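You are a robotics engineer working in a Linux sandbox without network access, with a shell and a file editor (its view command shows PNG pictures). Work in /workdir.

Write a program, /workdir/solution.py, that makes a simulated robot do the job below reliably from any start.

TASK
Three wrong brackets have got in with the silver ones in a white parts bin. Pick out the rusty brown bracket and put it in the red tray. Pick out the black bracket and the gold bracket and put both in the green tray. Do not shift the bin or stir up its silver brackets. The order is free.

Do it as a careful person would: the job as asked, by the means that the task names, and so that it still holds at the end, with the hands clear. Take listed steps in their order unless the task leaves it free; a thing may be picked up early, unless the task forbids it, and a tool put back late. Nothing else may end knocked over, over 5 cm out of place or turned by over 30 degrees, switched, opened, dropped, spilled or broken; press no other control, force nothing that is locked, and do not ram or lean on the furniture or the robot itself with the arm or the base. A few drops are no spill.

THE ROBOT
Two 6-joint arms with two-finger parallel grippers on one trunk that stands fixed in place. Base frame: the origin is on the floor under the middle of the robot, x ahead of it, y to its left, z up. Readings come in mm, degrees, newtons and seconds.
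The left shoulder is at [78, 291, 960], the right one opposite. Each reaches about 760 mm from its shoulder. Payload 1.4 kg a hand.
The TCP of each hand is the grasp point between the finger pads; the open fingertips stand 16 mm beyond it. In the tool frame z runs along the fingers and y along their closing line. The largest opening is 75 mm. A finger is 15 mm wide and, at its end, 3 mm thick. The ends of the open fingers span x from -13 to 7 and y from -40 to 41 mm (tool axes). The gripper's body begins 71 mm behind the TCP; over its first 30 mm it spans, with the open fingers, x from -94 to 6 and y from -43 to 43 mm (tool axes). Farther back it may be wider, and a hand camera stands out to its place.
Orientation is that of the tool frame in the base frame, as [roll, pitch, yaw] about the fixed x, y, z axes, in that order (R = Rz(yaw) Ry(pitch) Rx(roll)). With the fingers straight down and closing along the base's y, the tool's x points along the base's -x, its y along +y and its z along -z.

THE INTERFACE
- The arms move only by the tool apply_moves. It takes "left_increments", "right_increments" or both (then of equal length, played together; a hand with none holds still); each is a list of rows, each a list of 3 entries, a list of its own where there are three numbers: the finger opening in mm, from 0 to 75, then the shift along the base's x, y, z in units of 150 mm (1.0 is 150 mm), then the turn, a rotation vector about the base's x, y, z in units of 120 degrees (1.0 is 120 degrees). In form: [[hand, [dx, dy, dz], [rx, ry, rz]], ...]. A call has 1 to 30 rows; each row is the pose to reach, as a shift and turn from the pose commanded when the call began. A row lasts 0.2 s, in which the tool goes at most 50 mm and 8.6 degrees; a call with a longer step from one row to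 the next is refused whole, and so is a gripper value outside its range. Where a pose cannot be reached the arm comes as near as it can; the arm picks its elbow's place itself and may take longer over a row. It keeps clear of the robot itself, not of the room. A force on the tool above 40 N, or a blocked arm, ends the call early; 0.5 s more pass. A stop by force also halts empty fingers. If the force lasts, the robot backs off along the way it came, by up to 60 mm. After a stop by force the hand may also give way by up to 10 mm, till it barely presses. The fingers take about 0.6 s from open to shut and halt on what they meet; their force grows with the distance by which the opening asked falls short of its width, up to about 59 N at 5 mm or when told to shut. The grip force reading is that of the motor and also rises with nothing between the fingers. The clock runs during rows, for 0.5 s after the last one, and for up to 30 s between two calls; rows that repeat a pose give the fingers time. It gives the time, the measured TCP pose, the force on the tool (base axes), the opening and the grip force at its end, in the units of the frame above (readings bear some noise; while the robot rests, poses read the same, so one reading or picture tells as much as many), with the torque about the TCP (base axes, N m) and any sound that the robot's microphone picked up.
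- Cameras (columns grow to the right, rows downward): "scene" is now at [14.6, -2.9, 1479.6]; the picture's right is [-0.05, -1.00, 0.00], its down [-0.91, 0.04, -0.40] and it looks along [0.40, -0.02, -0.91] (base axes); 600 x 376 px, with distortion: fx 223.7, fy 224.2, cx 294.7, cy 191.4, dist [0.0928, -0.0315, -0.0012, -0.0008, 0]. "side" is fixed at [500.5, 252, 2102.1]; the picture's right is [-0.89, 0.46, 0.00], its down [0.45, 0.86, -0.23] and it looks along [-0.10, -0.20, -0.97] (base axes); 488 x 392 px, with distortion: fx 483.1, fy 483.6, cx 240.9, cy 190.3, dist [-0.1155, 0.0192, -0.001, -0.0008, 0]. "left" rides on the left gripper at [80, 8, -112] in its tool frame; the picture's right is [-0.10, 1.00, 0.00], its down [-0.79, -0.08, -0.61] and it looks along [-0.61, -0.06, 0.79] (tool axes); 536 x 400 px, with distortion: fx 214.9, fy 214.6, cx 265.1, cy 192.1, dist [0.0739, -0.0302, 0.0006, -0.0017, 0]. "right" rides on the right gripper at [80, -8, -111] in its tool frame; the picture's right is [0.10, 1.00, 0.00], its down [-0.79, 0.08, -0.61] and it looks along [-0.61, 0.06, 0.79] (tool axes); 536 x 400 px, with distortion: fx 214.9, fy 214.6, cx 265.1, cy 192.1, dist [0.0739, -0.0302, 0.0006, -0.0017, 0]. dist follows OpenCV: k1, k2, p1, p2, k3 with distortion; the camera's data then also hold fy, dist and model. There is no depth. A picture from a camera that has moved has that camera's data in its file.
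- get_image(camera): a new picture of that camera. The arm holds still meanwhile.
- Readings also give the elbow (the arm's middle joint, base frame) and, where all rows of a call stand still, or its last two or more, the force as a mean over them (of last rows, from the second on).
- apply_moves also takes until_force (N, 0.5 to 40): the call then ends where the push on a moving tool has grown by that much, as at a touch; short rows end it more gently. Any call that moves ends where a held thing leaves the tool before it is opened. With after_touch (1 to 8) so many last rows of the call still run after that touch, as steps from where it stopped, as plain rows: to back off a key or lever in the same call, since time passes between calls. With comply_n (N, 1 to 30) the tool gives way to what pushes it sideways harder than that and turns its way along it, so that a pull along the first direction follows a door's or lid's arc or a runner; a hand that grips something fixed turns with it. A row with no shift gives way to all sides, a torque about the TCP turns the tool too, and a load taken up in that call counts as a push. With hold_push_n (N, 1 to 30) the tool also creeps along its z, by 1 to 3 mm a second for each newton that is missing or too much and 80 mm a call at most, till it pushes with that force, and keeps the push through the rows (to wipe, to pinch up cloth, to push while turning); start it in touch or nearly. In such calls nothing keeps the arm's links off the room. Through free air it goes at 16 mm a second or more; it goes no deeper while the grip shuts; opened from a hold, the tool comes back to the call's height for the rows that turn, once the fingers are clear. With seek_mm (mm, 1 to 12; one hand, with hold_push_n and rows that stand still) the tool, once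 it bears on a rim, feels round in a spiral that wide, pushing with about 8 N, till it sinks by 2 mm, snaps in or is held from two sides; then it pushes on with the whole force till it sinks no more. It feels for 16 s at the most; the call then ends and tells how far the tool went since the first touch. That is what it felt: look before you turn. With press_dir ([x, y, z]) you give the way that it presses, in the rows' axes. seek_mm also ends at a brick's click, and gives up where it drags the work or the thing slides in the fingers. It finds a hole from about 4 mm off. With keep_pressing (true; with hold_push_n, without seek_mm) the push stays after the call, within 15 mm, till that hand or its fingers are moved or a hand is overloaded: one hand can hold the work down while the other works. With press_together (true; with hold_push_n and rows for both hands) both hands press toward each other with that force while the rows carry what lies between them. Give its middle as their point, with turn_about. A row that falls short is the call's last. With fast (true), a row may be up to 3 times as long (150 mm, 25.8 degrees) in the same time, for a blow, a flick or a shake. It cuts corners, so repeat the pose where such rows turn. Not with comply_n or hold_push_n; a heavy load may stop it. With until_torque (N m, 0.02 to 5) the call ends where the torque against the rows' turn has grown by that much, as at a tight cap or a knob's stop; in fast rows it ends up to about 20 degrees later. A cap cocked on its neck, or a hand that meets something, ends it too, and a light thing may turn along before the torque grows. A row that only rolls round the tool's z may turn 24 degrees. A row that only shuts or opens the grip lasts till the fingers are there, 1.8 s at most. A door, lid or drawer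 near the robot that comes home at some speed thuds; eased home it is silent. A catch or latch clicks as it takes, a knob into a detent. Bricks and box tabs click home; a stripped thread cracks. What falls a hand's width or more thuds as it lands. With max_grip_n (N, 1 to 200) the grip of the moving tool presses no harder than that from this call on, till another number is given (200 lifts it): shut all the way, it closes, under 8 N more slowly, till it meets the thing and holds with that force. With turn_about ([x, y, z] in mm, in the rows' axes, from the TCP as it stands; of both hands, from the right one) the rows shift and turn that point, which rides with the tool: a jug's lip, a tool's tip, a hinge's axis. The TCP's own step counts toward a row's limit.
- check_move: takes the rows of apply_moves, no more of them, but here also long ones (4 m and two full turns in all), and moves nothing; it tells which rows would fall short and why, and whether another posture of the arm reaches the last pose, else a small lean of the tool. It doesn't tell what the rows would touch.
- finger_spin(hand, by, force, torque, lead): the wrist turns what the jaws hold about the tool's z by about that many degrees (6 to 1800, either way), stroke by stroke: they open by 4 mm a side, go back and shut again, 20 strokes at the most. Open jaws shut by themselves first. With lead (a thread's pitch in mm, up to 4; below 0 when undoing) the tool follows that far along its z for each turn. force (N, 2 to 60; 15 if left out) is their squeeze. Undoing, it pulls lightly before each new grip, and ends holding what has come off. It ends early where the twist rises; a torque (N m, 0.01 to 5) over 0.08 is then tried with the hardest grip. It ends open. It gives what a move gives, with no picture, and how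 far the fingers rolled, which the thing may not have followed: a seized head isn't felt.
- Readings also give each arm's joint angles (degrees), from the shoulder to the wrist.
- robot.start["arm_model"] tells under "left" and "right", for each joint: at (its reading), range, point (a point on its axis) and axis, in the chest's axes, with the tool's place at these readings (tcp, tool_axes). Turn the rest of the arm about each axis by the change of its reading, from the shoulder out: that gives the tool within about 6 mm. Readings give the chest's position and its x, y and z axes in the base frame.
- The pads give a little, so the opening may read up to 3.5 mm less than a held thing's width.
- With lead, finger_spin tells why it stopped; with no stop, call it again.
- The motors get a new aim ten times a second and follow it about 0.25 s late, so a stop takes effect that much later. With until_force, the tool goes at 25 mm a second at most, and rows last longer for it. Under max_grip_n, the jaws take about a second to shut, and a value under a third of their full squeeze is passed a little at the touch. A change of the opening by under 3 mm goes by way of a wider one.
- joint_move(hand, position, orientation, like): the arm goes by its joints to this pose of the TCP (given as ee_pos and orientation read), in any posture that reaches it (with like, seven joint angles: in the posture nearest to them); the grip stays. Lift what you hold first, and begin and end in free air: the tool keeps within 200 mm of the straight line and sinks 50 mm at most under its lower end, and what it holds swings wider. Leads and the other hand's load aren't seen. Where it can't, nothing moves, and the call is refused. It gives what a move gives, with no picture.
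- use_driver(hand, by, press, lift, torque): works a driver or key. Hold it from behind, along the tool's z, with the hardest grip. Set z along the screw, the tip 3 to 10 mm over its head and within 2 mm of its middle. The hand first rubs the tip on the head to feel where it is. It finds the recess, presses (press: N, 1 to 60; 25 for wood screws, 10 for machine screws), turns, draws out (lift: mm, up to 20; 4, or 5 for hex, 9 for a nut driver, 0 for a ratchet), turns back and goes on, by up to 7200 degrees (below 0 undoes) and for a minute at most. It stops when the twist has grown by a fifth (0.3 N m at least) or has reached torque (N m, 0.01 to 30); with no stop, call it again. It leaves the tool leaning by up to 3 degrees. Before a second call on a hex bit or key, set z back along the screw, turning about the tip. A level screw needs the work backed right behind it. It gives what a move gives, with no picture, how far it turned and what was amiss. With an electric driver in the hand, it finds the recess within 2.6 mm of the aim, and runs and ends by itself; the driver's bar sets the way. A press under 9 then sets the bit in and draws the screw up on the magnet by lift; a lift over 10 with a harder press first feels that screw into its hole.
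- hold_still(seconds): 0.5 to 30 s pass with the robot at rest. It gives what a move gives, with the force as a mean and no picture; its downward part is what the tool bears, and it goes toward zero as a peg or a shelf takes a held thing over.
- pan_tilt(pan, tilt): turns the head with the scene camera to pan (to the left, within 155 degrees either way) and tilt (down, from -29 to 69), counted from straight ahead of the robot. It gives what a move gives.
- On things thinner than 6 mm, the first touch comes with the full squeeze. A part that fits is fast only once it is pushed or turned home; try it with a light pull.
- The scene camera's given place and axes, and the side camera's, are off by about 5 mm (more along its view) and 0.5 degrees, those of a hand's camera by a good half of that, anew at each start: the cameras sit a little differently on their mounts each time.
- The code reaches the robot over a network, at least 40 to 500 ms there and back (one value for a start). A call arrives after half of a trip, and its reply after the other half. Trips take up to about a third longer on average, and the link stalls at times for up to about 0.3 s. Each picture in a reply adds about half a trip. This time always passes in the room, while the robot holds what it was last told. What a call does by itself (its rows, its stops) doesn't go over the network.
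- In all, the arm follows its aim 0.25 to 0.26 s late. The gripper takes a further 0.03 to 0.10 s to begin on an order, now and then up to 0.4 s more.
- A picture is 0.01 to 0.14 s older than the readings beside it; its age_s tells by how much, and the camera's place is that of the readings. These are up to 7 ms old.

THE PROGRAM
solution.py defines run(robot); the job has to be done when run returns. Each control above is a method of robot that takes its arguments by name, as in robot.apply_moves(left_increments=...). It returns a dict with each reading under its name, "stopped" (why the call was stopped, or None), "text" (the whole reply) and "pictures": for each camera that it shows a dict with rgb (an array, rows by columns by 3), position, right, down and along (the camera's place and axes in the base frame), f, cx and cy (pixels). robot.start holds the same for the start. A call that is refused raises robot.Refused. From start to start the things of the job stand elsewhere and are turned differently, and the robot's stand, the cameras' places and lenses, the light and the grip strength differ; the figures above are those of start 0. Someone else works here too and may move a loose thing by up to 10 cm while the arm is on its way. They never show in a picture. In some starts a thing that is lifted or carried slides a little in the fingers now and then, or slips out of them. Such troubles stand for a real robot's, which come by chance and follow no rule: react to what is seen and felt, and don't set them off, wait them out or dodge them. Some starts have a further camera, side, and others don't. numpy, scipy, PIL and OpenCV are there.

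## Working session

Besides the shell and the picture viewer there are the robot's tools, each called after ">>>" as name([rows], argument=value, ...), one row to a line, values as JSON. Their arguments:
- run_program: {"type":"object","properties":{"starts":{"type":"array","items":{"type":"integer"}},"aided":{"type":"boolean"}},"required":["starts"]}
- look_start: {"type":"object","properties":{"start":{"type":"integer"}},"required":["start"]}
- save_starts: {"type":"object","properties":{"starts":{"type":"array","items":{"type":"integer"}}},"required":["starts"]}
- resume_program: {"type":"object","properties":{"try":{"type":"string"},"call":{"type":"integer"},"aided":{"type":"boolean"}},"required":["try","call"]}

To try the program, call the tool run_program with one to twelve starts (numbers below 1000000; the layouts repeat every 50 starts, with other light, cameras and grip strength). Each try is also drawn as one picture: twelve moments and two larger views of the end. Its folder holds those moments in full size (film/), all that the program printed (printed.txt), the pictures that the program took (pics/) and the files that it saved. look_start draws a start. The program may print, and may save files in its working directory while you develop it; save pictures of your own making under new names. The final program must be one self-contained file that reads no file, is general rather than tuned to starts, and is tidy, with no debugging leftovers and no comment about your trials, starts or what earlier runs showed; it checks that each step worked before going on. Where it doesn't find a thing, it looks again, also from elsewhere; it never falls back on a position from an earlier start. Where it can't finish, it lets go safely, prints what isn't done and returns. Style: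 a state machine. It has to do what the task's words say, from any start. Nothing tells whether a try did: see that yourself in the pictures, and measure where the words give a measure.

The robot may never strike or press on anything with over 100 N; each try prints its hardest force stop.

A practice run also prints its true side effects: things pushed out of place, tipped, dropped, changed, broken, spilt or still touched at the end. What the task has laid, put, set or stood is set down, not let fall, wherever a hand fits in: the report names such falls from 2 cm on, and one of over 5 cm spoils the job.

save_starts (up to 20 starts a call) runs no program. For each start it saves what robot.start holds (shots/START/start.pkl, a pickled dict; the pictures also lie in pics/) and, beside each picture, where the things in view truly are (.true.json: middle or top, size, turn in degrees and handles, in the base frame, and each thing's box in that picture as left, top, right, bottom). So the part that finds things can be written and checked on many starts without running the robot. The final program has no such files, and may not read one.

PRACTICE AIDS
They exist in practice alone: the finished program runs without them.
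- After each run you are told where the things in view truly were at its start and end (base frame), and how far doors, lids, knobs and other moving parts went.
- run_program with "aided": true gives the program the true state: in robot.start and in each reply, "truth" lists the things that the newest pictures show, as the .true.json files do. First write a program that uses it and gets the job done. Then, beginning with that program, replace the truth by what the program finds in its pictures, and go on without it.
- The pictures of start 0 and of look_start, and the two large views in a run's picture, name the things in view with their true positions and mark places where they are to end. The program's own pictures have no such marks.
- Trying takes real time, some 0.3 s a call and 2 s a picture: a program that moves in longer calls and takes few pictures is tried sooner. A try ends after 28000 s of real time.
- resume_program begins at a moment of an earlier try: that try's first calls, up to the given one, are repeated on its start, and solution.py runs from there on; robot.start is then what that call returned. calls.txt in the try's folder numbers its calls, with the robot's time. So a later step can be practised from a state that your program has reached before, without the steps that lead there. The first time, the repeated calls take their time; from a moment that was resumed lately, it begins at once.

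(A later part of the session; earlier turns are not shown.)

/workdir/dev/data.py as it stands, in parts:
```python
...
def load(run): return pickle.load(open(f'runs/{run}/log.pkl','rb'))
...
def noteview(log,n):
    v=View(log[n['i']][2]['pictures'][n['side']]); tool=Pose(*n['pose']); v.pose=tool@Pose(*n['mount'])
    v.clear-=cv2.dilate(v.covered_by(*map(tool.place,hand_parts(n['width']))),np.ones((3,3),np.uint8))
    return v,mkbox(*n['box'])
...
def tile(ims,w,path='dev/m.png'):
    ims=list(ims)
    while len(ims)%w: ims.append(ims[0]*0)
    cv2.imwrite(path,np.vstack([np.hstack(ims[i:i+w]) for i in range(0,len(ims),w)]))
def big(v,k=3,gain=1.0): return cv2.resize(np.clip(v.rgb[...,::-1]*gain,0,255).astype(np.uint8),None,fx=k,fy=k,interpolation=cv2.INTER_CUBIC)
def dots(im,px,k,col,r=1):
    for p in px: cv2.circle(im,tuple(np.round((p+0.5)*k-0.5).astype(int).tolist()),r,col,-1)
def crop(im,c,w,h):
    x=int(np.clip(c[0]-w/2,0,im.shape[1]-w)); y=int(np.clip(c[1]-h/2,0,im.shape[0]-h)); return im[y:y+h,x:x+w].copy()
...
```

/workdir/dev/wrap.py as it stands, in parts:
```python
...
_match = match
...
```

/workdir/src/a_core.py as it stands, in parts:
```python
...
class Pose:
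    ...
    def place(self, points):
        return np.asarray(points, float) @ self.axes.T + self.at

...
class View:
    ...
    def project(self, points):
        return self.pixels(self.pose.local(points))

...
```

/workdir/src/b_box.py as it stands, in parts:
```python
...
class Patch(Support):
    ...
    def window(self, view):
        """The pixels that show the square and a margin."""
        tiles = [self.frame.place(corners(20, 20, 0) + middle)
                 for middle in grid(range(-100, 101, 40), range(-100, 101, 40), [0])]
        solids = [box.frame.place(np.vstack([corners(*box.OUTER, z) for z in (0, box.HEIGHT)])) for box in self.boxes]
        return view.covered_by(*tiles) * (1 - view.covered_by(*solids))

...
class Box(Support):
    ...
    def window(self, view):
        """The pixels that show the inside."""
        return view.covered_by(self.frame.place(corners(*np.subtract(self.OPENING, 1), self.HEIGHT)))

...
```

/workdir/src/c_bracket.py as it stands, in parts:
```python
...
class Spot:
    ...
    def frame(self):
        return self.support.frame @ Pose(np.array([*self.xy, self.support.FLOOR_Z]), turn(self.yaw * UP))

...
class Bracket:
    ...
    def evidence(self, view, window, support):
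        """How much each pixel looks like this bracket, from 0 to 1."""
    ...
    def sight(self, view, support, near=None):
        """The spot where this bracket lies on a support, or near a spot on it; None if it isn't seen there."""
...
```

>>> run_program(starts=[217,218,219,220,221,222,223,225,226,229,230,231])

```text
start 217: the program ran to its end; ended at 199 s after 102 calls; force stops 0; side effects: none; picture: runs/015_start217/film.png
truly, at the start (base frame, mm): black bracket middle [476.0, -30.0, 824.0], turned 0.0 degrees; pass tray middle [517.0, 120.0, 794.0], turned -47.0 degrees; yellow zinc bracket middle [476.0, -57.0, 824.0], turned 0.0 degrees; rusty bracket middle [476.0, -3.0, 824.0], turned 0.0 degrees; reject tray middle [434.0, -252.0, 794.0], turned 48.0 degrees; steel bracket middle [524.0, 7.0, 824.0], turned -179.0 degrees; white parts bin middle [500.0, -30.0, 813.0], turned -90.0 degrees; steel bracket middle [517.0, -38.0, 824.0], turned 117.0 degrees; steel bracket middle [528.0, -9.0, 824.0], turned 177.0 degrees; steel bracket middle [525.0, -38.0, 827.0], turned 165.0 degrees; steel bracket middle [522.0, -49.0, 829.0], turned 153.0 degrees; steel bracket middle [523.0, -52.0, 829.0], turned 153.0 degrees; steel bracket middle [535.0, -24.0, 826.0], turned -93.0 degrees; steel bracket middle [524.0, -69.0, 826.0], turned -13.0 degrees; steel bracket middle [527.0, -68.0, 824.0], turned -11.0 degrees; steel bracket middle [542.0, -47.0, 831.0], turned 85.0 degrees
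truly, at the end (base frame, mm): black bracket middle [503.0, 135.0, 788.0], turned -41.0 degrees; pass tray middle [517.0, 120.0, 794.0], turned -47.0 degrees; yellow zinc bracket middle [539.0, 109.0, 789.0], turned -20.0 degrees; rusty bracket middle [435.0, -255.0, 788.0], turned -32.0 degrees; reject tray middle [434.0, -252.0, 794.0], turned 48.0 degrees
calls 103 cpu 33 done [True, True, True]

start 218: the program ran to its end; ended at 187 s after 90 calls; force stops 0; side effects: none; picture: runs/015_start218/film.png
truly, at the start (base frame, mm): black bracket middle [476.0, -30.0, 824.0], turned 0.0 degrees; pass tray middle [434.0, 174.0, 794.0], turned -1.0 degrees; yellow zinc bracket middle [476.0, -57.0, 824.0], turned 0.0 degrees; rusty bracket middle [476.0, -3.0, 824.0], turned 0.0 degrees; reject tray middle [446.0, -211.0, 794.0], turned 124.0 degrees; steel bracket middle [524.0, -69.0, 826.0], turned -13.0 degrees; steel bracket middle [523.0, -52.0, 829.0], turned 153.0 degrees; steel bracket middle [522.0, -49.0, 829.0], turned 153.0 degrees; steel bracket middle [527.0, -68.0, 824.0], turned -11.0 degrees; steel bracket middle [517.0, -38.0, 824.0], turned 117.0 degrees; white parts bin middle [500.0, -30.0, 813.0], turned -90.0 degrees; steel bracket middle [525.0, -38.0, 827.0], turned 165.0 degrees; steel bracket middle [542.0, -47.0, 831.0], turned 85.0 degrees; steel bracket middle [535.0, -24.0, 826.0], turned -93.0 degrees; steel bracket middle [528.0, -9.0, 824.0], turned 177.0 degrees; steel bracket middle [524.0, 7.0, 824.0], turned -179.0 degrees
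truly, at the end (base frame, mm): black bracket middle [414.0, 177.0, 788.0], turned -2.0 degrees; pass tray middle [435.0, 175.0, 794.0], turned -1.0 degrees; yellow zinc bracket middle [456.0, 168.0, 788.0], turned -20.0 degrees; rusty bracket middle [449.0, -210.0, 789.0], turned 33.0 degrees; reject tray middle [446.0, -211.0, 794.0], turned 124.0 degrees
calls 91 cpu 28 done [True, True, True]

start 219: the program ran to its end; ended at 173 s after 86 calls; force stops 0; side effects: none; picture: runs/015_start219/film.png
truly, at the start (base frame, mm): black bracket middle [426.0, 20.0, 824.0], turned 0.0 degrees; pass tray middle [481.0, 247.0, 794.0], turned 6.0 degrees; yellow zinc bracket middle [426.0, -7.0, 824.0], turned 0.0 degrees; rusty bracket middle [426.0, 47.0, 824.0], turned 0.0 degrees; reject tray middle [498.0, -259.0, 794.0], turned 173.0 degrees; steel bracket middle [474.0, 57.0, 824.0], turned -179.0 degrees; steel bracket middle [478.0, 41.0, 824.0], turned 177.0 degrees; white parts bin middle [450.0, 20.0, 813.0], turned -90.0 degrees; steel bracket middle [474.0, -19.0, 826.0], turned -13.0 degrees; steel bracket middle [467.0, 12.0, 824.0], turned 117.0 degrees; steel bracket middle [473.0, -2.0, 829.0], turned 153.0 degrees; steel bracket middle [472.0, 1.0, 829.0], turned 153.0 degrees; steel bracket middle [477.0, -18.0, 824.0], turned -11.0 degrees; steel bracket middle [475.0, 12.0, 827.0], turned 165.0 degrees; steel bracket middle [485.0, 26.0, 826.0], turned -93.0 degrees; steel bracket middle [492.0, 3.0, 831.0], turned 85.0 degrees
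truly, at the end (base frame, mm): black bracket middle [506.0, 249.0, 789.0], turned -9.0 degrees; pass tray middle [481.0, 247.0, 794.0], turned 6.0 degrees; yellow zinc bracket middle [457.0, 244.0, 788.0], turned -8.0 degrees; rusty bracket middle [500.0, -260.0, 788.0], turned 7.0 degrees; reject tray middle [498.0, -259.0, 794.0], turned 173.0 degrees
truly, parts that move: lamp button slides from 0 (shut) to 2 (open) mm: -0 at the start, -0 to -0 on the way, -0 at the end
calls 87 cpu 27 done [True, True, True]

start 220: the program ran to its end; ended at 160 s after 86 calls; force stops 0; side effects: none; picture: runs/015_start220/film.png
truly, at the start (base frame, mm): black bracket middle [426.0, 20.0, 824.0], turned 0.0 degrees; pass tray middle [501.0, 253.0, 794.0], turned 32.0 degrees; yellow zinc bracket middle [426.0, -7.0, 824.0], turned 0.0 degrees; rusty bracket middle [426.0, 47.0, 824.0], turned 0.0 degrees; reject tray middle [362.0, -201.0, 794.0], turned 145.0 degrees; steel bracket middle [474.0, 57.0, 824.0], turned -179.0 degrees; steel bracket middle [478.0, 41.0, 824.0], turned 177.0 degrees; white parts bin middle [450.0, 20.0, 813.0], turned -90.0 degrees; steel bracket middle [467.0, 12.0, 824.0], turned 117.0 degrees; steel bracket middle [474.0, -19.0, 826.0], turned -13.0 degrees; steel bracket middle [475.0, 12.0, 827.0], turned 165.0 degrees; steel bracket middle [485.0, 26.0, 826.0], turned -93.0 degrees; steel bracket middle [472.0, 1.0, 829.0], turned 153.0 degrees; steel bracket middle [473.0, -2.0, 829.0], turned 153.0 degrees; steel bracket middle [492.0, 3.0, 831.0], turned 85.0 degrees; steel bracket middle [621.0, 274.0, 784.0], turned -26.0 degrees
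truly, at the end (base frame, mm): black bracket middle [519.0, 269.0, 788.0], turned 33.0 degrees; pass tray middle [501.0, 253.0, 794.0], turned 32.0 degrees; yellow zinc bracket middle [481.0, 240.0, 788.0], turned -8.0 degrees; rusty bracket middle [362.0, -201.0, 788.0], turned 60.0 degrees; reject tray middle [362.0, -201.0, 794.0], turned 145.0 degrees
truly, parts that move: right cupboard left door turns from 0 (shut) to 100 (open) degrees: 0 at the start, 0 to 0 on the way, 0 at the end
calls 87 cpu 28 done [True, True, True]

start 221: the program ran to its end; ended at 149 s after 86 calls; force stops 0; side effects: none; picture: runs/015_start221/film.png
truly, at the start (base frame, mm): black bracket middle [426.0, 20.0, 824.0], turned 0.0 degrees; pass tray middle [359.0, 172.0, 794.0], turned -30.0 degrees; yellow zinc bracket middle [426.0, -7.0, 824.0], turned 0.0 degrees; rusty bracket middle [426.0, 47.0, 824.0], turned 0.0 degrees; reject tray middle [432.0, -196.0, 794.0], turned -37.0 degrees; steel bracket middle [474.0, -19.0, 826.0], turned -13.0 degrees; steel bracket middle [474.0, 57.0, 824.0], turned -179.0 degrees; steel bracket middle [477.0, -18.0, 824.0], turned -11.0 degrees; steel bracket middle [473.0, -2.0, 829.0], turned 153.0 degrees; steel bracket middle [472.0, 1.0, 829.0], turned 153.0 degrees; white parts bin middle [450.0, 20.0, 813.0], turned -90.0 degrees; steel bracket middle [478.0, 41.0, 824.0], turned 177.0 degrees; steel bracket middle [467.0, 12.0, 824.0], turned 117.0 degrees; steel bracket middle [475.0, 12.0, 827.0], turned 165.0 degrees; steel bracket middle [485.0, 26.0, 826.0], turned -93.0 degrees; steel bracket middle [492.0, 3.0, 831.0], turned 85.0 degrees
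truly, at the end (base frame, mm): black bracket middle [375.0, 163.0, 788.0], turned -25.0 degrees; pass tray middle [359.0, 172.0, 794.0], turned -30.0 degrees; yellow zinc bracket middle [340.0, 183.0, 788.0], turned -20.0 degrees; rusty bracket middle [432.0, -197.0, 789.0], turned 57.0 degrees; reject tray middle [432.0, -196.0, 794.0], turned -37.0 degrees
calls 87 cpu 26 done [True, True, True]

start 222: the program ran to its end; ended at 166 s after 90 calls; force stops 0; side effects: none; picture: runs/015_start222/film.png
truly, at the start (base frame, mm): black bracket middle [376.0, 20.0, 824.0], turned 0.0 degrees; pass tray middle [411.0, 211.0, 794.0], turned 41.0 degrees; yellow zinc bracket middle [376.0, -7.0, 824.0], turned 0.0 degrees; rusty bracket middle [376.0, 47.0, 824.0], turned 0.0 degrees; reject tray middle [473.0, -183.0, 794.0], turned -26.0 degrees; steel bracket middle [424.0, 57.0, 824.0], turned -179.0 degrees; steel bracket middle [428.0, 41.0, 824.0], turned 177.0 degrees; steel bracket middle [417.0, 12.0, 824.0], turned 117.0 degrees; white parts bin middle [400.0, 20.0, 813.0], turned -90.0 degrees; steel bracket middle [425.0, 12.0, 827.0], turned 165.0 degrees; steel bracket middle [422.0, 1.0, 829.0], turned 153.0 degrees; steel bracket middle [423.0, -2.0, 829.0], turned 153.0 degrees; steel bracket middle [435.0, 26.0, 826.0], turned -93.0 degrees; steel bracket middle [442.0, 3.0, 831.0], turned 85.0 degrees; steel bracket middle [424.0, -19.0, 826.0], turned -13.0 degrees; steel bracket middle [427.0, -18.0, 824.0], turned -11.0 degrees
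truly, at the end (base frame, mm): black bracket middle [423.0, 233.0, 788.0], turned -34.0 degrees; pass tray middle [412.0, 213.0, 794.0], turned 41.0 degrees; yellow zinc bracket middle [391.0, 203.0, 788.0], turned -13.0 degrees; rusty bracket middle [473.0, -182.0, 788.0], turned 15.0 degrees; reject tray middle [473.0, -183.0, 794.0], turned -26.0 degrees; pocket tray middle [582.0, 480.0, 784.0], turned -90.0 degrees; steel bracket middle [571.0, 340.0, 783.0], turned 8.0 degrees; sample button middle [553.0, 655.0, 821.0], slid to -0.0 (shut 0.0, open 2.0); steel bracket middle [571.0, 274.0, 784.0], turned -26.0 degrees; lamp plug middle [564.0, -694.0, 832.0], turned 180.0 degrees
truly, parts that move: sample button slides from 0 (shut) to 2 (open) mm: -0 at the start, -0 to -0 on the way, -0 at the end; tare button slides from 0 (shut) to 2 (open) mm: -0 at the start, -0 to -0 on the way, -0 at the end; lamp button slides from 0 (shut) to 2 (open) mm: -0 at the start, -0 to -0 on the way, -0 at the end
calls 91 cpu 28 done [True, True, True]

start 223: the program ran to its end; ended at 165 s after 90 calls; force stops 0; side effects: none; picture: runs/015_start223/film.png
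truly, at the start (base frame, mm): black bracket middle [426.0, 20.0, 824.0], turned 0.0 degrees; pass tray middle [397.0, 228.0, 794.0], turned -6.0 degrees; yellow zinc bracket middle [426.0, -7.0, 824.0], turned 0.0 degrees; rusty bracket middle [426.0, 47.0, 824.0], turned 0.0 degrees; reject tray middle [434.0, -147.0, 794.0], turned -172.0 degrees; steel bracket middle [474.0, 57.0, 824.0], turned -179.0 degrees; steel bracket middle [478.0, 41.0, 824.0], turned 177.0 degrees; white parts bin middle [450.0, 20.0, 813.0], turned -90.0 degrees; steel bracket middle [467.0, 12.0, 824.0], turned 117.0 degrees; steel bracket middle [475.0, 12.0, 827.0], turned 165.0 degrees; steel bracket middle [485.0, 26.0, 826.0], turned -93.0 degrees; steel bracket middle [472.0, 1.0, 829.0], turned 153.0 degrees; steel bracket middle [473.0, -2.0, 829.0], turned 153.0 degrees; steel bracket middle [492.0, 3.0, 831.0], turned 85.0 degrees; steel bracket middle [474.0, -19.0, 826.0], turned -13.0 degrees; steel bracket middle [477.0, -18.0, 824.0], turned -11.0 degrees
truly, at the end (base frame, mm): black bracket middle [418.0, 226.0, 788.0], turned -11.0 degrees; pass tray middle [397.0, 228.0, 794.0], turned -6.0 degrees; yellow zinc bracket middle [375.0, 230.0, 788.0], turned -13.0 degrees; rusty bracket middle [432.0, -146.0, 788.0], turned 21.0 degrees; reject tray middle [434.0, -147.0, 794.0], turned -172.0 degrees
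calls 91 cpu 27 done [True, True, True]

start 225: the program ran to its end; ended at 176 s after 83 calls; force stops 0; side effects: none; picture: runs/015_start225/film.png
truly, at the start (base frame, mm): black bracket middle [426.0, 20.0, 824.0], turned 0.0 degrees; pass tray middle [355.0, 175.0, 794.0], turned 18.0 degrees; yellow zinc bracket middle [426.0, -7.0, 824.0], turned 0.0 degrees; rusty bracket middle [426.0, 47.0, 824.0], turned 0.0 degrees; reject tray middle [504.0, -188.0, 794.0], turned -56.0 degrees; steel bracket middle [474.0, -19.0, 826.0], turned -13.0 degrees; steel bracket middle [477.0, -18.0, 824.0], turned -11.0 degrees; steel bracket middle [472.0, 1.0, 829.0], turned 153.0 degrees; steel bracket middle [467.0, 12.0, 824.0], turned 117.0 degrees; steel bracket middle [475.0, 12.0, 827.0], turned 165.0 degrees; white parts bin middle [450.0, 20.0, 813.0], turned -90.0 degrees; steel bracket middle [492.0, 3.0, 831.0], turned 85.0 degrees; steel bracket middle [485.0, 26.0, 826.0], turned -93.0 degrees; steel bracket middle [478.0, 41.0, 824.0], turned 177.0 degrees; steel bracket middle [474.0, 57.0, 824.0], turned -179.0 degrees; pocket tray middle [632.0, 480.0, 784.0], turned -90.0 degrees
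truly, at the end (base frame, mm): black bracket middle [375.0, 183.0, 788.0], turned -47.0 degrees; pass tray middle [355.0, 175.0, 794.0], turned 18.0 degrees; yellow zinc bracket middle [335.0, 168.0, 788.0], turned -25.0 degrees; rusty bracket middle [507.0, -190.0, 789.0], turned 29.0 degrees; reject tray middle [504.0, -188.0, 794.0], turned -56.0 degrees
calls 84 cpu 24 done [True, True, True]

start 226: the program ran to its end; ended at 155 s after 91 calls; force stops 0; side effects: none; picture: runs/015_start226/film.png
truly, at the start (base frame, mm): black bracket middle [426.0, 70.0, 824.0], turned 0.0 degrees; pass tray middle [406.0, 311.0, 794.0], turned 53.0 degrees; yellow zinc bracket middle [426.0, 43.0, 824.0], turned 0.0 degrees; rusty bracket middle [426.0, 97.0, 824.0], turned 0.0 degrees; reject tray middle [360.0, -89.0, 794.0], turned -164.0 degrees; steel bracket middle [474.0, 107.0, 824.0], turned -179.0 degrees; steel bracket middle [478.0, 91.0, 824.0], turned 177.0 degrees; white parts bin middle [450.0, 70.0, 813.0], turned -90.0 degrees; steel bracket middle [467.0, 62.0, 824.0], turned 117.0 degrees; steel bracket middle [485.0, 76.0, 826.0], turned -93.0 degrees; steel bracket middle [475.0, 62.0, 827.0], turned 165.0 degrees; steel bracket middle [472.0, 51.0, 829.0], turned 153.0 degrees; steel bracket middle [474.0, 31.0, 826.0], turned -13.0 degrees; steel bracket middle [473.0, 48.0, 829.0], turned 153.0 degrees; steel bracket middle [477.0, 32.0, 824.0], turned -11.0 degrees; steel bracket middle [492.0, 53.0, 831.0], turned 85.0 degrees
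truly, at the end (base frame, mm): black bracket middle [419.0, 327.0, 788.0], turned -17.0 degrees; pass tray middle [406.0, 311.0, 794.0], turned 53.0 degrees; yellow zinc bracket middle [390.0, 299.0, 788.0], turned 3.0 degrees; rusty bracket middle [361.0, -90.0, 789.0], turned -73.0 degrees; reject tray middle [360.0, -89.0, 794.0], turned -164.0 degrees
truly, parts that move: right cupboard left door turns from 0 (shut) to 100 (open) degrees: 0 at the start, 0 to 0 on the way, 0 at the end
calls 92 cpu 29 done [True, True, True]

start 229: the program ran to its end; ended at 162 s after 91 calls; force stops 0; side effects: none; picture: runs/015_start229/film.png
truly, at the start (base frame, mm): black bracket middle [426.0, 20.0, 824.0], turned 0.0 degrees; pass tray middle [478.0, 270.0, 794.0], turned 98.0 degrees; yellow zinc bracket middle [426.0, -7.0, 824.0], turned 0.0 degrees; rusty bracket middle [426.0, 47.0, 824.0], turned 0.0 degrees; reject tray middle [392.0, -160.0, 794.0], turned 70.0 degrees; steel bracket middle [474.0, 57.0, 824.0], turned -179.0 degrees; steel bracket middle [474.0, -19.0, 826.0], turned -13.0 degrees; steel bracket middle [473.0, -2.0, 829.0], turned 153.0 degrees; steel bracket middle [472.0, 1.0, 829.0], turned 153.0 degrees; steel bracket middle [477.0, -18.0, 824.0], turned -11.0 degrees; steel bracket middle [467.0, 12.0, 824.0], turned 117.0 degrees; steel bracket middle [478.0, 41.0, 824.0], turned 177.0 degrees; steel bracket middle [475.0, 12.0, 827.0], turned 165.0 degrees; white parts bin middle [450.0, 20.0, 813.0], turned -90.0 degrees; steel bracket middle [492.0, 3.0, 831.0], turned 85.0 degrees; steel bracket middle [485.0, 26.0, 826.0], turned -93.0 degrees
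truly, at the end (base frame, mm): black bracket middle [470.0, 289.0, 788.0], turned -4.0 degrees; pass tray middle [478.0, 270.0, 794.0], turned 98.0 degrees; yellow zinc bracket middle [484.0, 246.0, 789.0], turned -8.0 degrees; rusty bracket middle [390.0, -159.0, 788.0], turned 27.0 degrees; reject tray middle [392.0, -160.0, 794.0], turned 70.0 degrees
calls 92 cpu 29 done [True, True, True]

start 230: the program ran to its end; ended at 181 s after 87 calls; force stops 0; side effects: none; picture: runs/015_start230/film.png
truly, at the start (base frame, mm): black bracket middle [426.0, 20.0, 824.0], turned 0.0 degrees; pass tray middle [386.0, 165.0, 794.0], turned -67.0 degrees; yellow zinc bracket middle [426.0, -7.0, 824.0], turned 0.0 degrees; rusty bracket middle [426.0, 47.0, 824.0], turned 0.0 degrees; reject tray middle [393.0, -242.0, 794.0], turned 100.0 degrees; steel bracket middle [474.0, 57.0, 824.0], turned -179.0 degrees; white parts bin middle [450.0, 20.0, 813.0], turned -90.0 degrees; steel bracket middle [467.0, 12.0, 824.0], turned 117.0 degrees; steel bracket middle [478.0, 41.0, 824.0], turned 177.0 degrees; steel bracket middle [474.0, -19.0, 826.0], turned -13.0 degrees; steel bracket middle [475.0, 12.0, 827.0], turned 165.0 degrees; steel bracket middle [472.0, 1.0, 829.0], turned 153.0 degrees; steel bracket middle [473.0, -2.0, 829.0], turned 153.0 degrees; steel bracket middle [477.0, -18.0, 824.0], turned -11.0 degrees; steel bracket middle [485.0, 26.0, 826.0], turned -93.0 degrees; steel bracket middle [492.0, 3.0, 831.0], turned 85.0 degrees
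truly, at the end (base frame, mm): black bracket middle [392.0, 143.0, 789.0], turned 19.0 degrees; pass tray middle [386.0, 165.0, 794.0], turned -67.0 degrees; yellow zinc bracket middle [371.0, 182.0, 788.0], turned -19.0 degrees; rusty bracket middle [394.0, -241.0, 789.0], turned 11.0 degrees; reject tray middle [393.0, -242.0, 794.0], turned 100.0 degrees
calls 88 cpu 26 done [True, True, True]

start 231: the program ran to its end; ended at 157 s after 93 calls; force stops 0; side effects: none; picture: runs/015_start231/film.png
truly, at the start (base frame, mm): black bracket middle [426.0, 20.0, 824.0], turned 0.0 degrees; pass tray middle [512.0, 217.0, 794.0], turned -52.0 degrees; yellow zinc bracket middle [426.0, -7.0, 824.0], turned 0.0 degrees; rusty bracket middle [426.0, 47.0, 824.0], turned 0.0 degrees; reject tray middle [380.0, -209.0, 794.0], turned -64.0 degrees; steel bracket middle [474.0, -19.0, 826.0], turned -13.0 degrees; steel bracket middle [474.0, 57.0, 824.0], turned -179.0 degrees; steel bracket middle [477.0, -18.0, 824.0], turned -11.0 degrees; steel bracket middle [473.0, -2.0, 829.0], turned 153.0 degrees; steel bracket middle [472.0, 1.0, 829.0], turned 153.0 degrees; steel bracket middle [478.0, 41.0, 824.0], turned 177.0 degrees; steel bracket middle [467.0, 12.0, 824.0], turned 117.0 degrees; steel bracket middle [475.0, 12.0, 827.0], turned 165.0 degrees; white parts bin middle [450.0, 20.0, 813.0], turned -90.0 degrees; steel bracket middle [492.0, 3.0, 831.0], turned 85.0 degrees; steel bracket middle [485.0, 26.0, 826.0], turned -93.0 degrees
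truly, at the end (base frame, mm): black bracket middle [523.0, 195.0, 789.0], turned 9.0 degrees; pass tray middle [512.0, 217.0, 794.0], turned -52.0 degrees; yellow zinc bracket middle [495.0, 230.0, 788.0], turned -10.0 degrees; rusty bracket middle [382.0, -208.0, 789.0], turned 18.0 degrees; reject tray middle [380.0, -209.0, 794.0], turned -64.0 degrees
calls 94 cpu 29 done [True, True, True]
```

```bash
cd /workdir && cat > dev/stat.py <<'EOF'
import pickle,sys,glob,numpy as np
np.set_printoptions(suppress=True,precision=1,linewidth=220)
for run in sorted(glob.glob(f'runs/{sys.argv[1]}*')):
    log,N,S=pickle.load(open(run+'/log.pkl','rb'))
    out=[]
    for nm in ('bin','red','green'):
        P=np.array([[*n['box'][1],n['box'][2]] for n in N if nm in n['box'][0] and n['ok']]); f=[max(n['fits']) for n in N if nm in n['box'][0]]
        if len(P): out.append('%s span %s minfit %.2f'%(nm,np.ptp(P[:,:2],axis=0),min(f)))
    home={'rusty':27,'black':0,'gold':-27}
    e=[np.r_[min((s['found'][2]*k-[-24,home[s['colour']]] for k in (1,-1)),key=np.linalg.norm),(s['found'][3]+90)%180-90] for s in S if s['found'] and s['support'][0]=='bin']
    W=[]
    for n in N:
        if n['holding']:
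            if not W or W[-1][0]!=n['tag']: W.append([n['tag']])
            W[-1].append(n['width'])
    print(run[5:],' | '.join(out),'sight err',np.abs(e).max(0),'minc %.2f'%min(s['found'][0] for s in S if s['found']),'w',[(min(w[1:]),max(w[1:])) for w in W],'side' if 'side' in log[0][2]['pictures'] else '')
EOF
python dev/stat.py 015; grep -h -E "SOUND|STOP|check:|REFUSED" runs/015*/trace.txt | cut -c1-200 | sort | uniq -c | head; cat runs/015_start222/trace.txt | cut -c1-200 | sed -n '30,100p'
```

```text
015_start217 bin span [3.6 7.2] minfit 0.72 | red span [0.2 1.6] minfit 0.93 | green span [2.4 3.7] minfit 0.78 sight err [4.5 0.8 4.4] minc 0.74 w [(13.0, 13.0), (13.3, 13.3), (13.4, 13.4)] side
015_start218 bin span [ 2.8 18.4] minfit 0.81 | red span [0.5 2.9] minfit 0.90 | green span [6.5 5.8] minfit 0.74 sight err [2.  0.7 1.8] minc 0.73 w [(13.6, 13.6), (13.3, 13.3), (13.4, 13.4)] side
015_start219 bin span [ 4.  15.5] minfit 0.91 | red span [1.1 1.4] minfit 0.92 | green span [2.  3.1] minfit 0.82 sight err [6.5 0.4 5.1] minc 0.59 w [(13.6, 13.6), (13.5, 13.5), (13.7, 13.8)] side
015_start220 bin span [3.7 6.9] minfit 0.91 | red span [0.9 2.1] minfit 0.98 | green span [2.3 2.5] minfit 0.85 sight err [7.6 0.6 5.3] minc 0.60 w [(13.3, 13.3), (13.4, 13.4), (13.5, 13.5)] side
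015_start221 bin span [ 7.3 21.7] minfit 0.91 | red span [0.3 1.6] minfit 0.95 | green span [4.1 6.5] minfit 0.91 sight err [5.7 0.6 2.7] minc 0.75 w [(13.8, 13.8), (13.6, 13.6), (13.6, 13.6)] side
015_start222 bin span [7.5 3.6] minfit 0.96 | red span [2.  3.5] minfit 0.84 | green span [3.5 6.4] minfit 0.92 sight err [4.  0.7 2.7] minc 0.58 w [(13.4, 13.4), (13.6, 13.6), (13.6, 13.6)] side
015_start223 bin span [8.1 6.6] minfit 0.96 | red span [2.4 4.1] minfit 0.80 | green span [1.7 2.6] minfit 0.86 sight err [5.5 0.4 2.6] minc 0.64 w [(13.6, 13.6), (13.7, 13.7), (13.4, 13.4)] side
015_start225 bin span [7.  3.3] minfit 0.90 | red span [0.4 4.8] minfit 0.96 | green span [1.6 5.7] minfit 0.94 sight err [4.9 0.4 1.9] minc 0.75 w [(13.3, 13.3), (13.4, 13.4), (13.4, 13.4)] side
015_start226 bin span [3.7 4.6] minfit 0.98 | red span [1.5 0.9] minfit 0.92 | green span [1.  2.7] minfit 0.92 sight err [5.2 0.4 4.1] minc 0.81 w [(13.7, 13.7), (13.8, 13.8), (13.3, 13.4)] side
015_start229 bin span [ 3.9 28.7] minfit 0.86 | red span [2.1 3.9] minfit 0.88 | green span [2.1 4.6] minfit 0.86 sight err [5.2 1.  3.7] minc 0.62 w [(13.4, 13.4), (13.7, 13.7), (13.7, 13.7)] side
015_start230 bin span [ 2.  12.9] minfit 0.91 | red span [0.7 2.7] minfit 0.96 | green span [3.3 1.6] minfit 0.84 sight err [4.6 0.6 3.9] minc 0.80 w [(13.7, 13.7), (13.6, 13.6), (13.7, 13.7)] side
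015_start231 bin span [ 3.6 15.7] minfit 0.92 | red span [0.6 1.8] minfit 0.95 | green span [3.5 2.1] minfit 0.83 sight err [4.5 0.5 2.5] minc 0.57 w [(13.3, 13.3), (13.3, 13.4), (13.7, 13.7)] side
 28    plan 315 cost [2.8] red tray [0.0, 0.0] 42.2 yaw 0 lean 18 open 25
 30    locate red tray True [0.9] box [474.1, -189.0] -27.2 tip [-2.1, -3.2, 103.5] lvl [-0.2, -5.6] 3.8 J [14.4, 32.6, 79.3, 54.6, 88.5, -0.3] F [-7.6, -1.3, -2.1]
 30 LOWER rusty right w 13.4
 32    locate red tray True [0.84, 0.83] box [472.4, -187.3] -27.2 tip [-1.1, -2.3, 37.5] lvl [0.1, -5.0] 4.6 J [14.5, 37.5, 87.2, 42.6, 88.4, 0.1] F [-0.6, 0.5, 1.3]
 34    locate red tray True [0.91] box [472.1, -186.4] -27.2 tip [-0.8, -1.9, 14.7] lvl [0.1, -5.0] 5.0 J [14.8, 39.4, 89.7, 38.0, 88.8, 0.1] F [-0.3, -0.8, 1.8]
 35 RELEASE rusty right w 13.4
 37 INSPECT rusty right w 22.8
 38    locate red tray True [0.89] box [473.5, -187.4] -27.0 tip [-3.3, -1.0, 103.0] lvl [0.0, -5.5] 3.2 J [14.9, 33.0, 78.7, 55.0, 88.7, 0.5] F [-0.4, 0.9, -1.8]
 38    sight rusty red tray False 0.93 (True, [-0.3, 0.5], 40.6)
 38 CHOOSE rusty right w 22.8
 39 LOOK_OUT gold left w 75.2
 40    look 135 cost [0.6] [388.9, 27.6, 888.0] lean 15.0
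 41 INSPECT gold left w 75.2
 42    calib left True [78.0, 8.0, -110.5]
 42    locate bin True [1.0] box [397.5, 7.9] -0.5 tip [-9.7, 19.2, 66.2] lvl [1.8, 2.5] -3.3 J [39.8, 32.6, 78.1, 56.5, 82.4, -29.8] F [-3.3, 3.7, -0.2]
 42    sight gold bin False 0.76 (True, [-24.3, -27.2], -1.6)
 42 APPROACH gold left w 75.2
 43    plan 52 cost [9.7] bin [-24.3, -27.2] -1.6 yaw 0 lean 15 open 25
 45    locate bin True [1.0] box [397.1, 7.7] -0.7 tip [-25.5, -26.8, 69.3] lvl [2.8, 2.5] -3.4 J [46.0, 34.1, 75.0, 56.8, 101.2, 42.7] F [-3.8, 4.1, -1.0]
 45    sight gold bin True 0.91 (False, [-23.3, -27.3], -0.1)
 45 DESCEND gold left w 25.0
 47    locate bin True [1.0] box [398.2, 9.0] -0.5 tip [-26.7, -29.6, 32.3] lvl [3.1, 2.5] -4.0 J [45.7, 35.0, 82.1, 48.2, 100.5, 44.0] F [0.0, -0.4, 2.1]
 47    sight gold bin True 0.88 (False, [-21.3, -27.4], 0.6)
 49    locate bin True [1.0] box [398.0, 8.8] -0.4 tip [-26.2, -28.3, 13.8] lvl [2.9, 2.4] -4.1 J [45.5, 35.9, 84.9, 44.5, 100.3, 44.7] F [-0.2, -1.5, 1.8]
 49    sight gold bin True 0.97 (False, [-23.6, -27.3], -1.1)
 51    locate bin True [0.96] box [398.1, 8.6] -0.6 tip [-26.4, -28.0, -0.4] lvl [2.9, 2.5] -4.1 J [45.5, 36.9, 86.6, 41.6, 100.1, 43.3] F [1.1, -0.7, 1.8]
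 51 GRIP gold left w 25.0
 53 CARRY gold left w 13.6
 54    plan 315 cost [6.6] green tray [-22.0, 6.0] -54.4 yaw 0 lean 12 open 25
 56    locate green tray True [0.93] box [413.2, 207.5] 40.2 tip [-32.2, 16.0, 107.1] lvl [0.8, 2.3] -2.6 J [16.3, 10.7, 107.7, 45.8, 88.2, 1.7] F [3.5, -2.4, 0.4]
 56 LOWER gold left w 13.6
 58    locate green tray True [0.94] box [411.4, 205.9] 40.2 tip [-20.9, 7.1, 38.3] lvl [0.6, 2.7] -0.8 J [17.0, 20.1, 112.9, 32.5, 90.6, 2.8] F [0.2, 2.3, 1.3]
 60    locate green tray True [0.92] box [411.7, 205.7] 40.5 tip [-23.7, 9.4, 15.9] lvl [0.6, 3.5] 0.3 J [17.3, 22.3, 115.8, 27.3, 90.6, 2.9] F [0.0, 0.5, 1.3]
 61 RELEASE gold left w 13.6
 63 INSPECT gold left w 22.4
 64    locate green tray True [0.99] box [413.7, 207.7] 39.9 tip [-25.3, 8.0, 102.2] lvl [0.6, 2.2] -2.7 J [17.6, 13.4, 105.6, 45.4, 91.5, 3.7] F [-0.7, 0.6, -2.3]
 64    sight gold green tray False 0.58 (True, [-14.4, -5.4], 124.9)
 64 CHOOSE gold left w 22.4
 64 LOOK_OUT black left w 22.4
 65    look 135 cost [0.6] [381.7, 31.4, 888.0] lean 15.0
 66 INSPECT black left w 74.8
 67    locate bin True [1.0] box [397.4, 8.0] -0.5 tip [-15.4, 23.2, 66.9] lvl [1.8, 2.5] -3.8 J [40.2, 28.6, 84.1, 52.3, 83.1, -30.1] F [-3.1, 3.3, -1.7]
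 67    sight black bin False 0.79 (True, [-24.4, 0.7], 2.7)
 67 APPROACH black left w 74.8
 68    plan 52 cost [1.2] bin [-24.4, 0.7] 2.7 yaw 0 lean 15 open 25
 70    locate bin True [1.0] box [397.6, 8.2] -0.6 tip [-25.9, 0.6, 68.8] lvl [2.5, 2.6] -2.8 J [43.2, 29.7, 82.2, 54.4, 101.2, 44.1] F [-1.7, 2.5, -0.5]
 70    sight black bin True 0.9 (False, [-25.0, -0.0], -0.6)
 70 DESCEND black left w 25.2
 72    locate bin True [1.0] box [398.6, 9.7] -0.4 tip [-27.1, -1.3, 30.9] lvl [2.7, 2.5] -3.1 J [42.9, 30.9, 89.1, 45.1, 99.7, 40.6] F [-0.5, -1.1, 1.5]
 72    sight black bin True 0.91 (False, [-24.3, 0.1], -0.5)
 74    locate bin True [0.99] box [398.4, 9.2] -0.4 tip [-25.2, 0.2, 13.0] lvl [2.5, 2.7] -3.2 J [42.7, 32.0, 91.7, 41.2, 99.8, 41.0] F [-0.6, -0.2, 1.1]
 74    sight black bin True 0.94 (False, [-25.6, -0.4], 0.5)
 76    locate bin True [0.96] box [397.2, 8.0] -0.5 tip [-25.0, 0.6, 0.6] lvl [2.4, 2.5] -3.1 J [42.9, 33.1, 92.8, 39.3, 100.1, 41.9] F [-0.2, 0.3, 1.9]
 76 GRIP black left w 25.2
 78 CARRY black left w 13.6
 79    plan 116 cost [6.9] green tray [22.0, 6.0] -74.5 yaw 0 lean 18 open 25
 81    locate green tray True [1.0] box [414.9, 212.1] 40.0 tip [15.6, 5.4, 105.4] lvl [0.4, 2.4] -2.3 J [10.0, 14.5, 104.1, 42.2, 80.9, -22.8] F [3.3, -1.0, 1.3]
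 81 LOWER black left w 13.6
 83    locate green tray True [0.97] box [413.2, 211.1] 40.1 tip [22.6, 7.0, 37.1] lvl [0.4, 3.1] -1.3 J [10.1, 20.8, 112.5, 27.8, 82.6, -23.3] F [-0.3, 0.0, 1.9]
 85    locate green tray True [0.98] box [412.9, 209.4] 39.8 tip [22.0, 9.2, 13.5] lvl [0.4, 3.0] -1.4 J [10.4, 22.9, 115.7, 22.0, 83.1, -22.9] F [-1.5, 0.3, 2.0]
 86 RELEASE black left w 13.6
 88 INSPECT black left w 22.4
 89    locate green tray True [1.0] box [414.1, 209.8] 39.8 tip [19.7, 9.5, 103.5] lvl [0.3, 2.6] -2.4 J [10.5, 14.1, 105.0, 41.3, 83.0, -23.1] F [0.5, 0.3, -1.4]
 89    sight black green tray False 0.86 (False, [21.5, 8.3], -75.4)
 89 CHOOSE black left w 22.4
 89 FINISH black left w 22.4
```

```bash
cd /workdir && grep -E "sight .* (False|True) (0\.[0-6]|0\.7[0-4]|0\.0)" runs/015*/trace.txt | cut -c1-150; python - <<'EOF'
import pickle,glob
print([s for s in range(40) if 'side' not in pickle.load(open(f'/workdir/shots/{s}/start.pkl','rb'))['pictures']])
import os
print([r[5:] for r in sorted(glob.glob('runs/01[345]*')) if not glob.glob(r+'/pics/*side*')])
EOF
cat dev/t15.py
```

```text
runs/015_start217/trace.txt: 76    sight black bin False 0.74 (False, [-23.7, 0.3], 0.7)
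runs/015_start218/trace.txt: 67    sight black bin False 0.73 (True, [-24.0, 0.7], 1.1)
runs/015_start219/trace.txt: 35    sight gold bin False 0.66 (True, [-23.6, -27.0], -5.1)
runs/015_start219/trace.txt: 57    sight gold green tray False 0.59 (False, [-35.1, 4.2], 160.4)
runs/015_start220/trace.txt: 57    sight gold green tray False 0.6 (True, [-13.3, -9.9], 140.7)
runs/015_start222/trace.txt: 64    sight gold green tray False 0.58 (True, [-14.4, -5.4], 124.9)
runs/015_start223/trace.txt: 39    sight gold bin False 0.64 (True, [-24.3, -26.6], -2.6)
runs/015_start229/trace.txt: 38    sight gold bin False 0.62 (True, [-23.9, -26.0], -2.4)
runs/015_start231/trace.txt: 64    sight gold green tray False 0.57 (True, [-10.2, 3.2], -137.9)
[]
[]
from data import *
import os
Support.LEAST_CONTRAST=Patch.LEAST_CONTRAST=0
ims=[]; c=sys.argv[1]
for a in sys.argv[2:]:
    run,i=a.split(':'); log,N,S=load(run)
    if os.path.exists(f'/tmp/rep_{run}.pkl'): N=pickle.load(open(f'/tmp/rep_{run}.pkl','rb'))
    n=[n for n in N if n['i']==int(i)][0]; v,b=noteview(log,n); w=b.window(v)*v.clear
    br=Bracket(c,None,None); f=br.sight(v,b)
    ctr=v.project(b.frame.place([*(f.xy if f else (0,0)),b.FLOOR_Z]))*4
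    im=big(v,4,1.5); ev=cv2.resize((np.dstack([br.evidence(v,w,b)*(0.4+0.6*w)]*3)*255).astype(np.uint8),None,fx=4,fy=4)
    if f:
        pat=Bracket.RESTS[0]; px=v.project(Spot(b,f.xy,f.yaw).frame.place(pat[:,:3]))
        dots(ev,px[pat[:,3]>0],4,(0,200,0),2); dots(ev,px[pat[:,3]<0],4,(0,0,255),2); cv2.putText(im,'%.2f'%f.contrast,(int(ctr[0])-150,int(ctr[1])-130),0,0.8,(0,255,255),2)
    ims+=[crop(im,ctr,320,320),crop(ev,ctr,320,320)]
tile(ims,6)
```

```bash
cd /workdir && export PYTHONPATH=$PYTHONPATH:dev; cat > dev/t15.py <<'EOF'
from data import *
import os
ims=[]; c=sys.argv[1]
for a in sys.argv[2:]:
    run,i=a.split(':'); log,N,S=load(run)
    n=[n for n in N if n['i']==int(i)][0]; v,b=noteview(log,n); w=b.window(v)*v.clear
    br=Bracket(c,None,None); f,con=sightc(br,v,b)
    ctr=v.project(b.frame.place([*(f.xy if f else (0,0)),b.FLOOR_Z]))*4
    im=big(v,4,1.3); ev=cv2.resize((np.dstack([br.evidence(v,w,b)*(0.4+0.6*w)]*3)*255).astype(np.uint8),None,fx=4,fy=4)
    if f:
        pat=Bracket.RESTS[0]; px=v.project(f.frame.place(pat[:,:3]))
        dots(ev,px[pat[:,3]>0],4,(0,200,0),2); dots(ev,px[pat[:,3]<0],4,(0,0,255),2); cv2.putText(im,'%.2f'%con,(int(ctr[0])-150,int(ctr[1])-130),0,0.8,(0,255,255),2)
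    ims+=[crop(im,ctr,320,320),crop(ev,ctr,320,320)]
tile(ims,6)
EOF
cat >> dev/data.py <<'EOF'
_M=[]; _match=match
def match(*a,**k):
    o=_match(*a,**k); _M.append(o); return o
def sightc(br,v,b,near=None):
    old=b.LEAST_CONTRAST; b.LEAST_CONTRAST=0; _M.clear(); f=br.sight(v,b,near); b.LEAST_CONTRAST=old
    return f,(max(m.contrast for m in _M if m.xy is f.xy) if f else 0)
EOF
python dev/t15.py gold 015_start219:35 015_start219:57 015_start220:57 015_start222:64 015_start223:39 015_start229:38 015_start231:64 015_start221:57 015_start230:58
```

```text
Traceback (most recent call last):
  File "/workdir/dev/t15.py", line 6, in <module>
    n=[n for n in N if n['i']==int(i)][0]; v,b=noteview(log,n); w=b.window(v)*v.clear
      ~~~~~~~~~~~~~~~~~~~~~~~~~~~~~~~~^^^
IndexError: list index out of range
```

```bash
cd /workdir && grep -E "sight gold green" runs/01[45]*/trace.txt | cut -c1-150
```

```text
runs/014_start100/trace.txt: 57    sight gold green tray False (np.float64(0.96), True, [-22.9, -5.7], 48.6)
runs/014_start103/trace.txt: 61    sight gold green tray False (np.float64(0.95), False, [-22.8, -4.6], 25.2)
runs/014_start104/trace.txt: 64    sight gold green tray False (np.float64(0.96), True, [-20.9, 6.5], -52.7)
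runs/014_start106/trace.txt: 61    sight gold green tray False (np.float64(0.92), True, [21.7, -3.2], 77.8)
runs/014_start107/trace.txt: 62    sight gold green tray False (np.float64(0.96), False, [-23.6, 1.4], -1.2)
runs/014_start109/trace.txt: 67    sight gold green tray False (np.float64(0.73), False, [-23.1, -0.6], -20.6)
runs/014_start112/trace.txt: 73    sight gold green tray False (np.float64(0.92), True, [-22.4, -7.4], 61.8)
runs/014_start113/trace.txt: 59    sight gold green tray False (np.float64(0.94), True, [20.6, 0.8], -109.4)
runs/014_start114/trace.txt: 68    sight gold green tray False (np.float64(0.6), False, [-18.3, 1.2], -173.0)
runs/014_start116/trace.txt: 62    sight gold green tray False (np.float64(0.91), False, [-23.8, 1.5], -0.6)
runs/014_start124/trace.txt: 63    sight gold green tray False (np.float64(0.95), False, [-22.7, 0.0], -17.1)
runs/014_start139/trace.txt: 63    sight gold green tray False (np.float64(0.74), True, [-22.2, -0.5], -39.1)
runs/015_start217/trace.txt: 73    sight gold green tray False 0.9 (True, [23.4, 8.3], -154.4)
runs/015_start218/trace.txt: 64    sight gold green tray False 0.98 (True, [22.0, -6.9], -19.7)
runs/015_start219/trace.txt: 57    sight gold green tray False 0.59 (False, [-35.1, 4.2], 160.4)
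runs/015_start220/trace.txt: 57    sight gold green tray False 0.6 (True, [-13.3, -9.9], 140.7)
runs/015_start221/trace.txt: 60    sight gold green tray False 0.95 (False, [-21.6, -0.3], 10.5)
runs/015_start222/trace.txt: 64    sight gold green tray False 0.58 (True, [-14.4, -5.4], 124.9)
runs/015_start223/trace.txt: 61    sight gold green tray False 0.93 (False, [-21.3, -0.7], -6.9)
runs/015_start225/trace.txt: 57    sight gold green tray False 0.95 (True, [-21.0, -0.4], -42.7)
runs/015_start226/trace.txt: 62    sight gold green tray False 0.93 (True, [-19.9, 5.2], -51.1)
runs/015_start229/trace.txt: 62    sight gold green tray False 0.94 (True, [24.2, 1.8], -106.0)
runs/015_start230/trace.txt: 61    sight gold green tray False 0.95 (True, [-21.2, -6.9], 47.2)
runs/015_start231/trace.txt: 64    sight gold green tray False 0.57 (True, [-10.2, 3.2], -137.9)
```

```bash
cd /workdir && export PYTHONPATH=$PYTHONPATH:dev; python dev/t15.py gold 015_start219:35 015_start219:57 015_start220:57 015_start222:64 015_start223:39 015_start229:38 015_start231:64 014_start114:68 014_start109:67 014_start139:63 015_start221:60 015_start230:61
```

```text
(no output)
```

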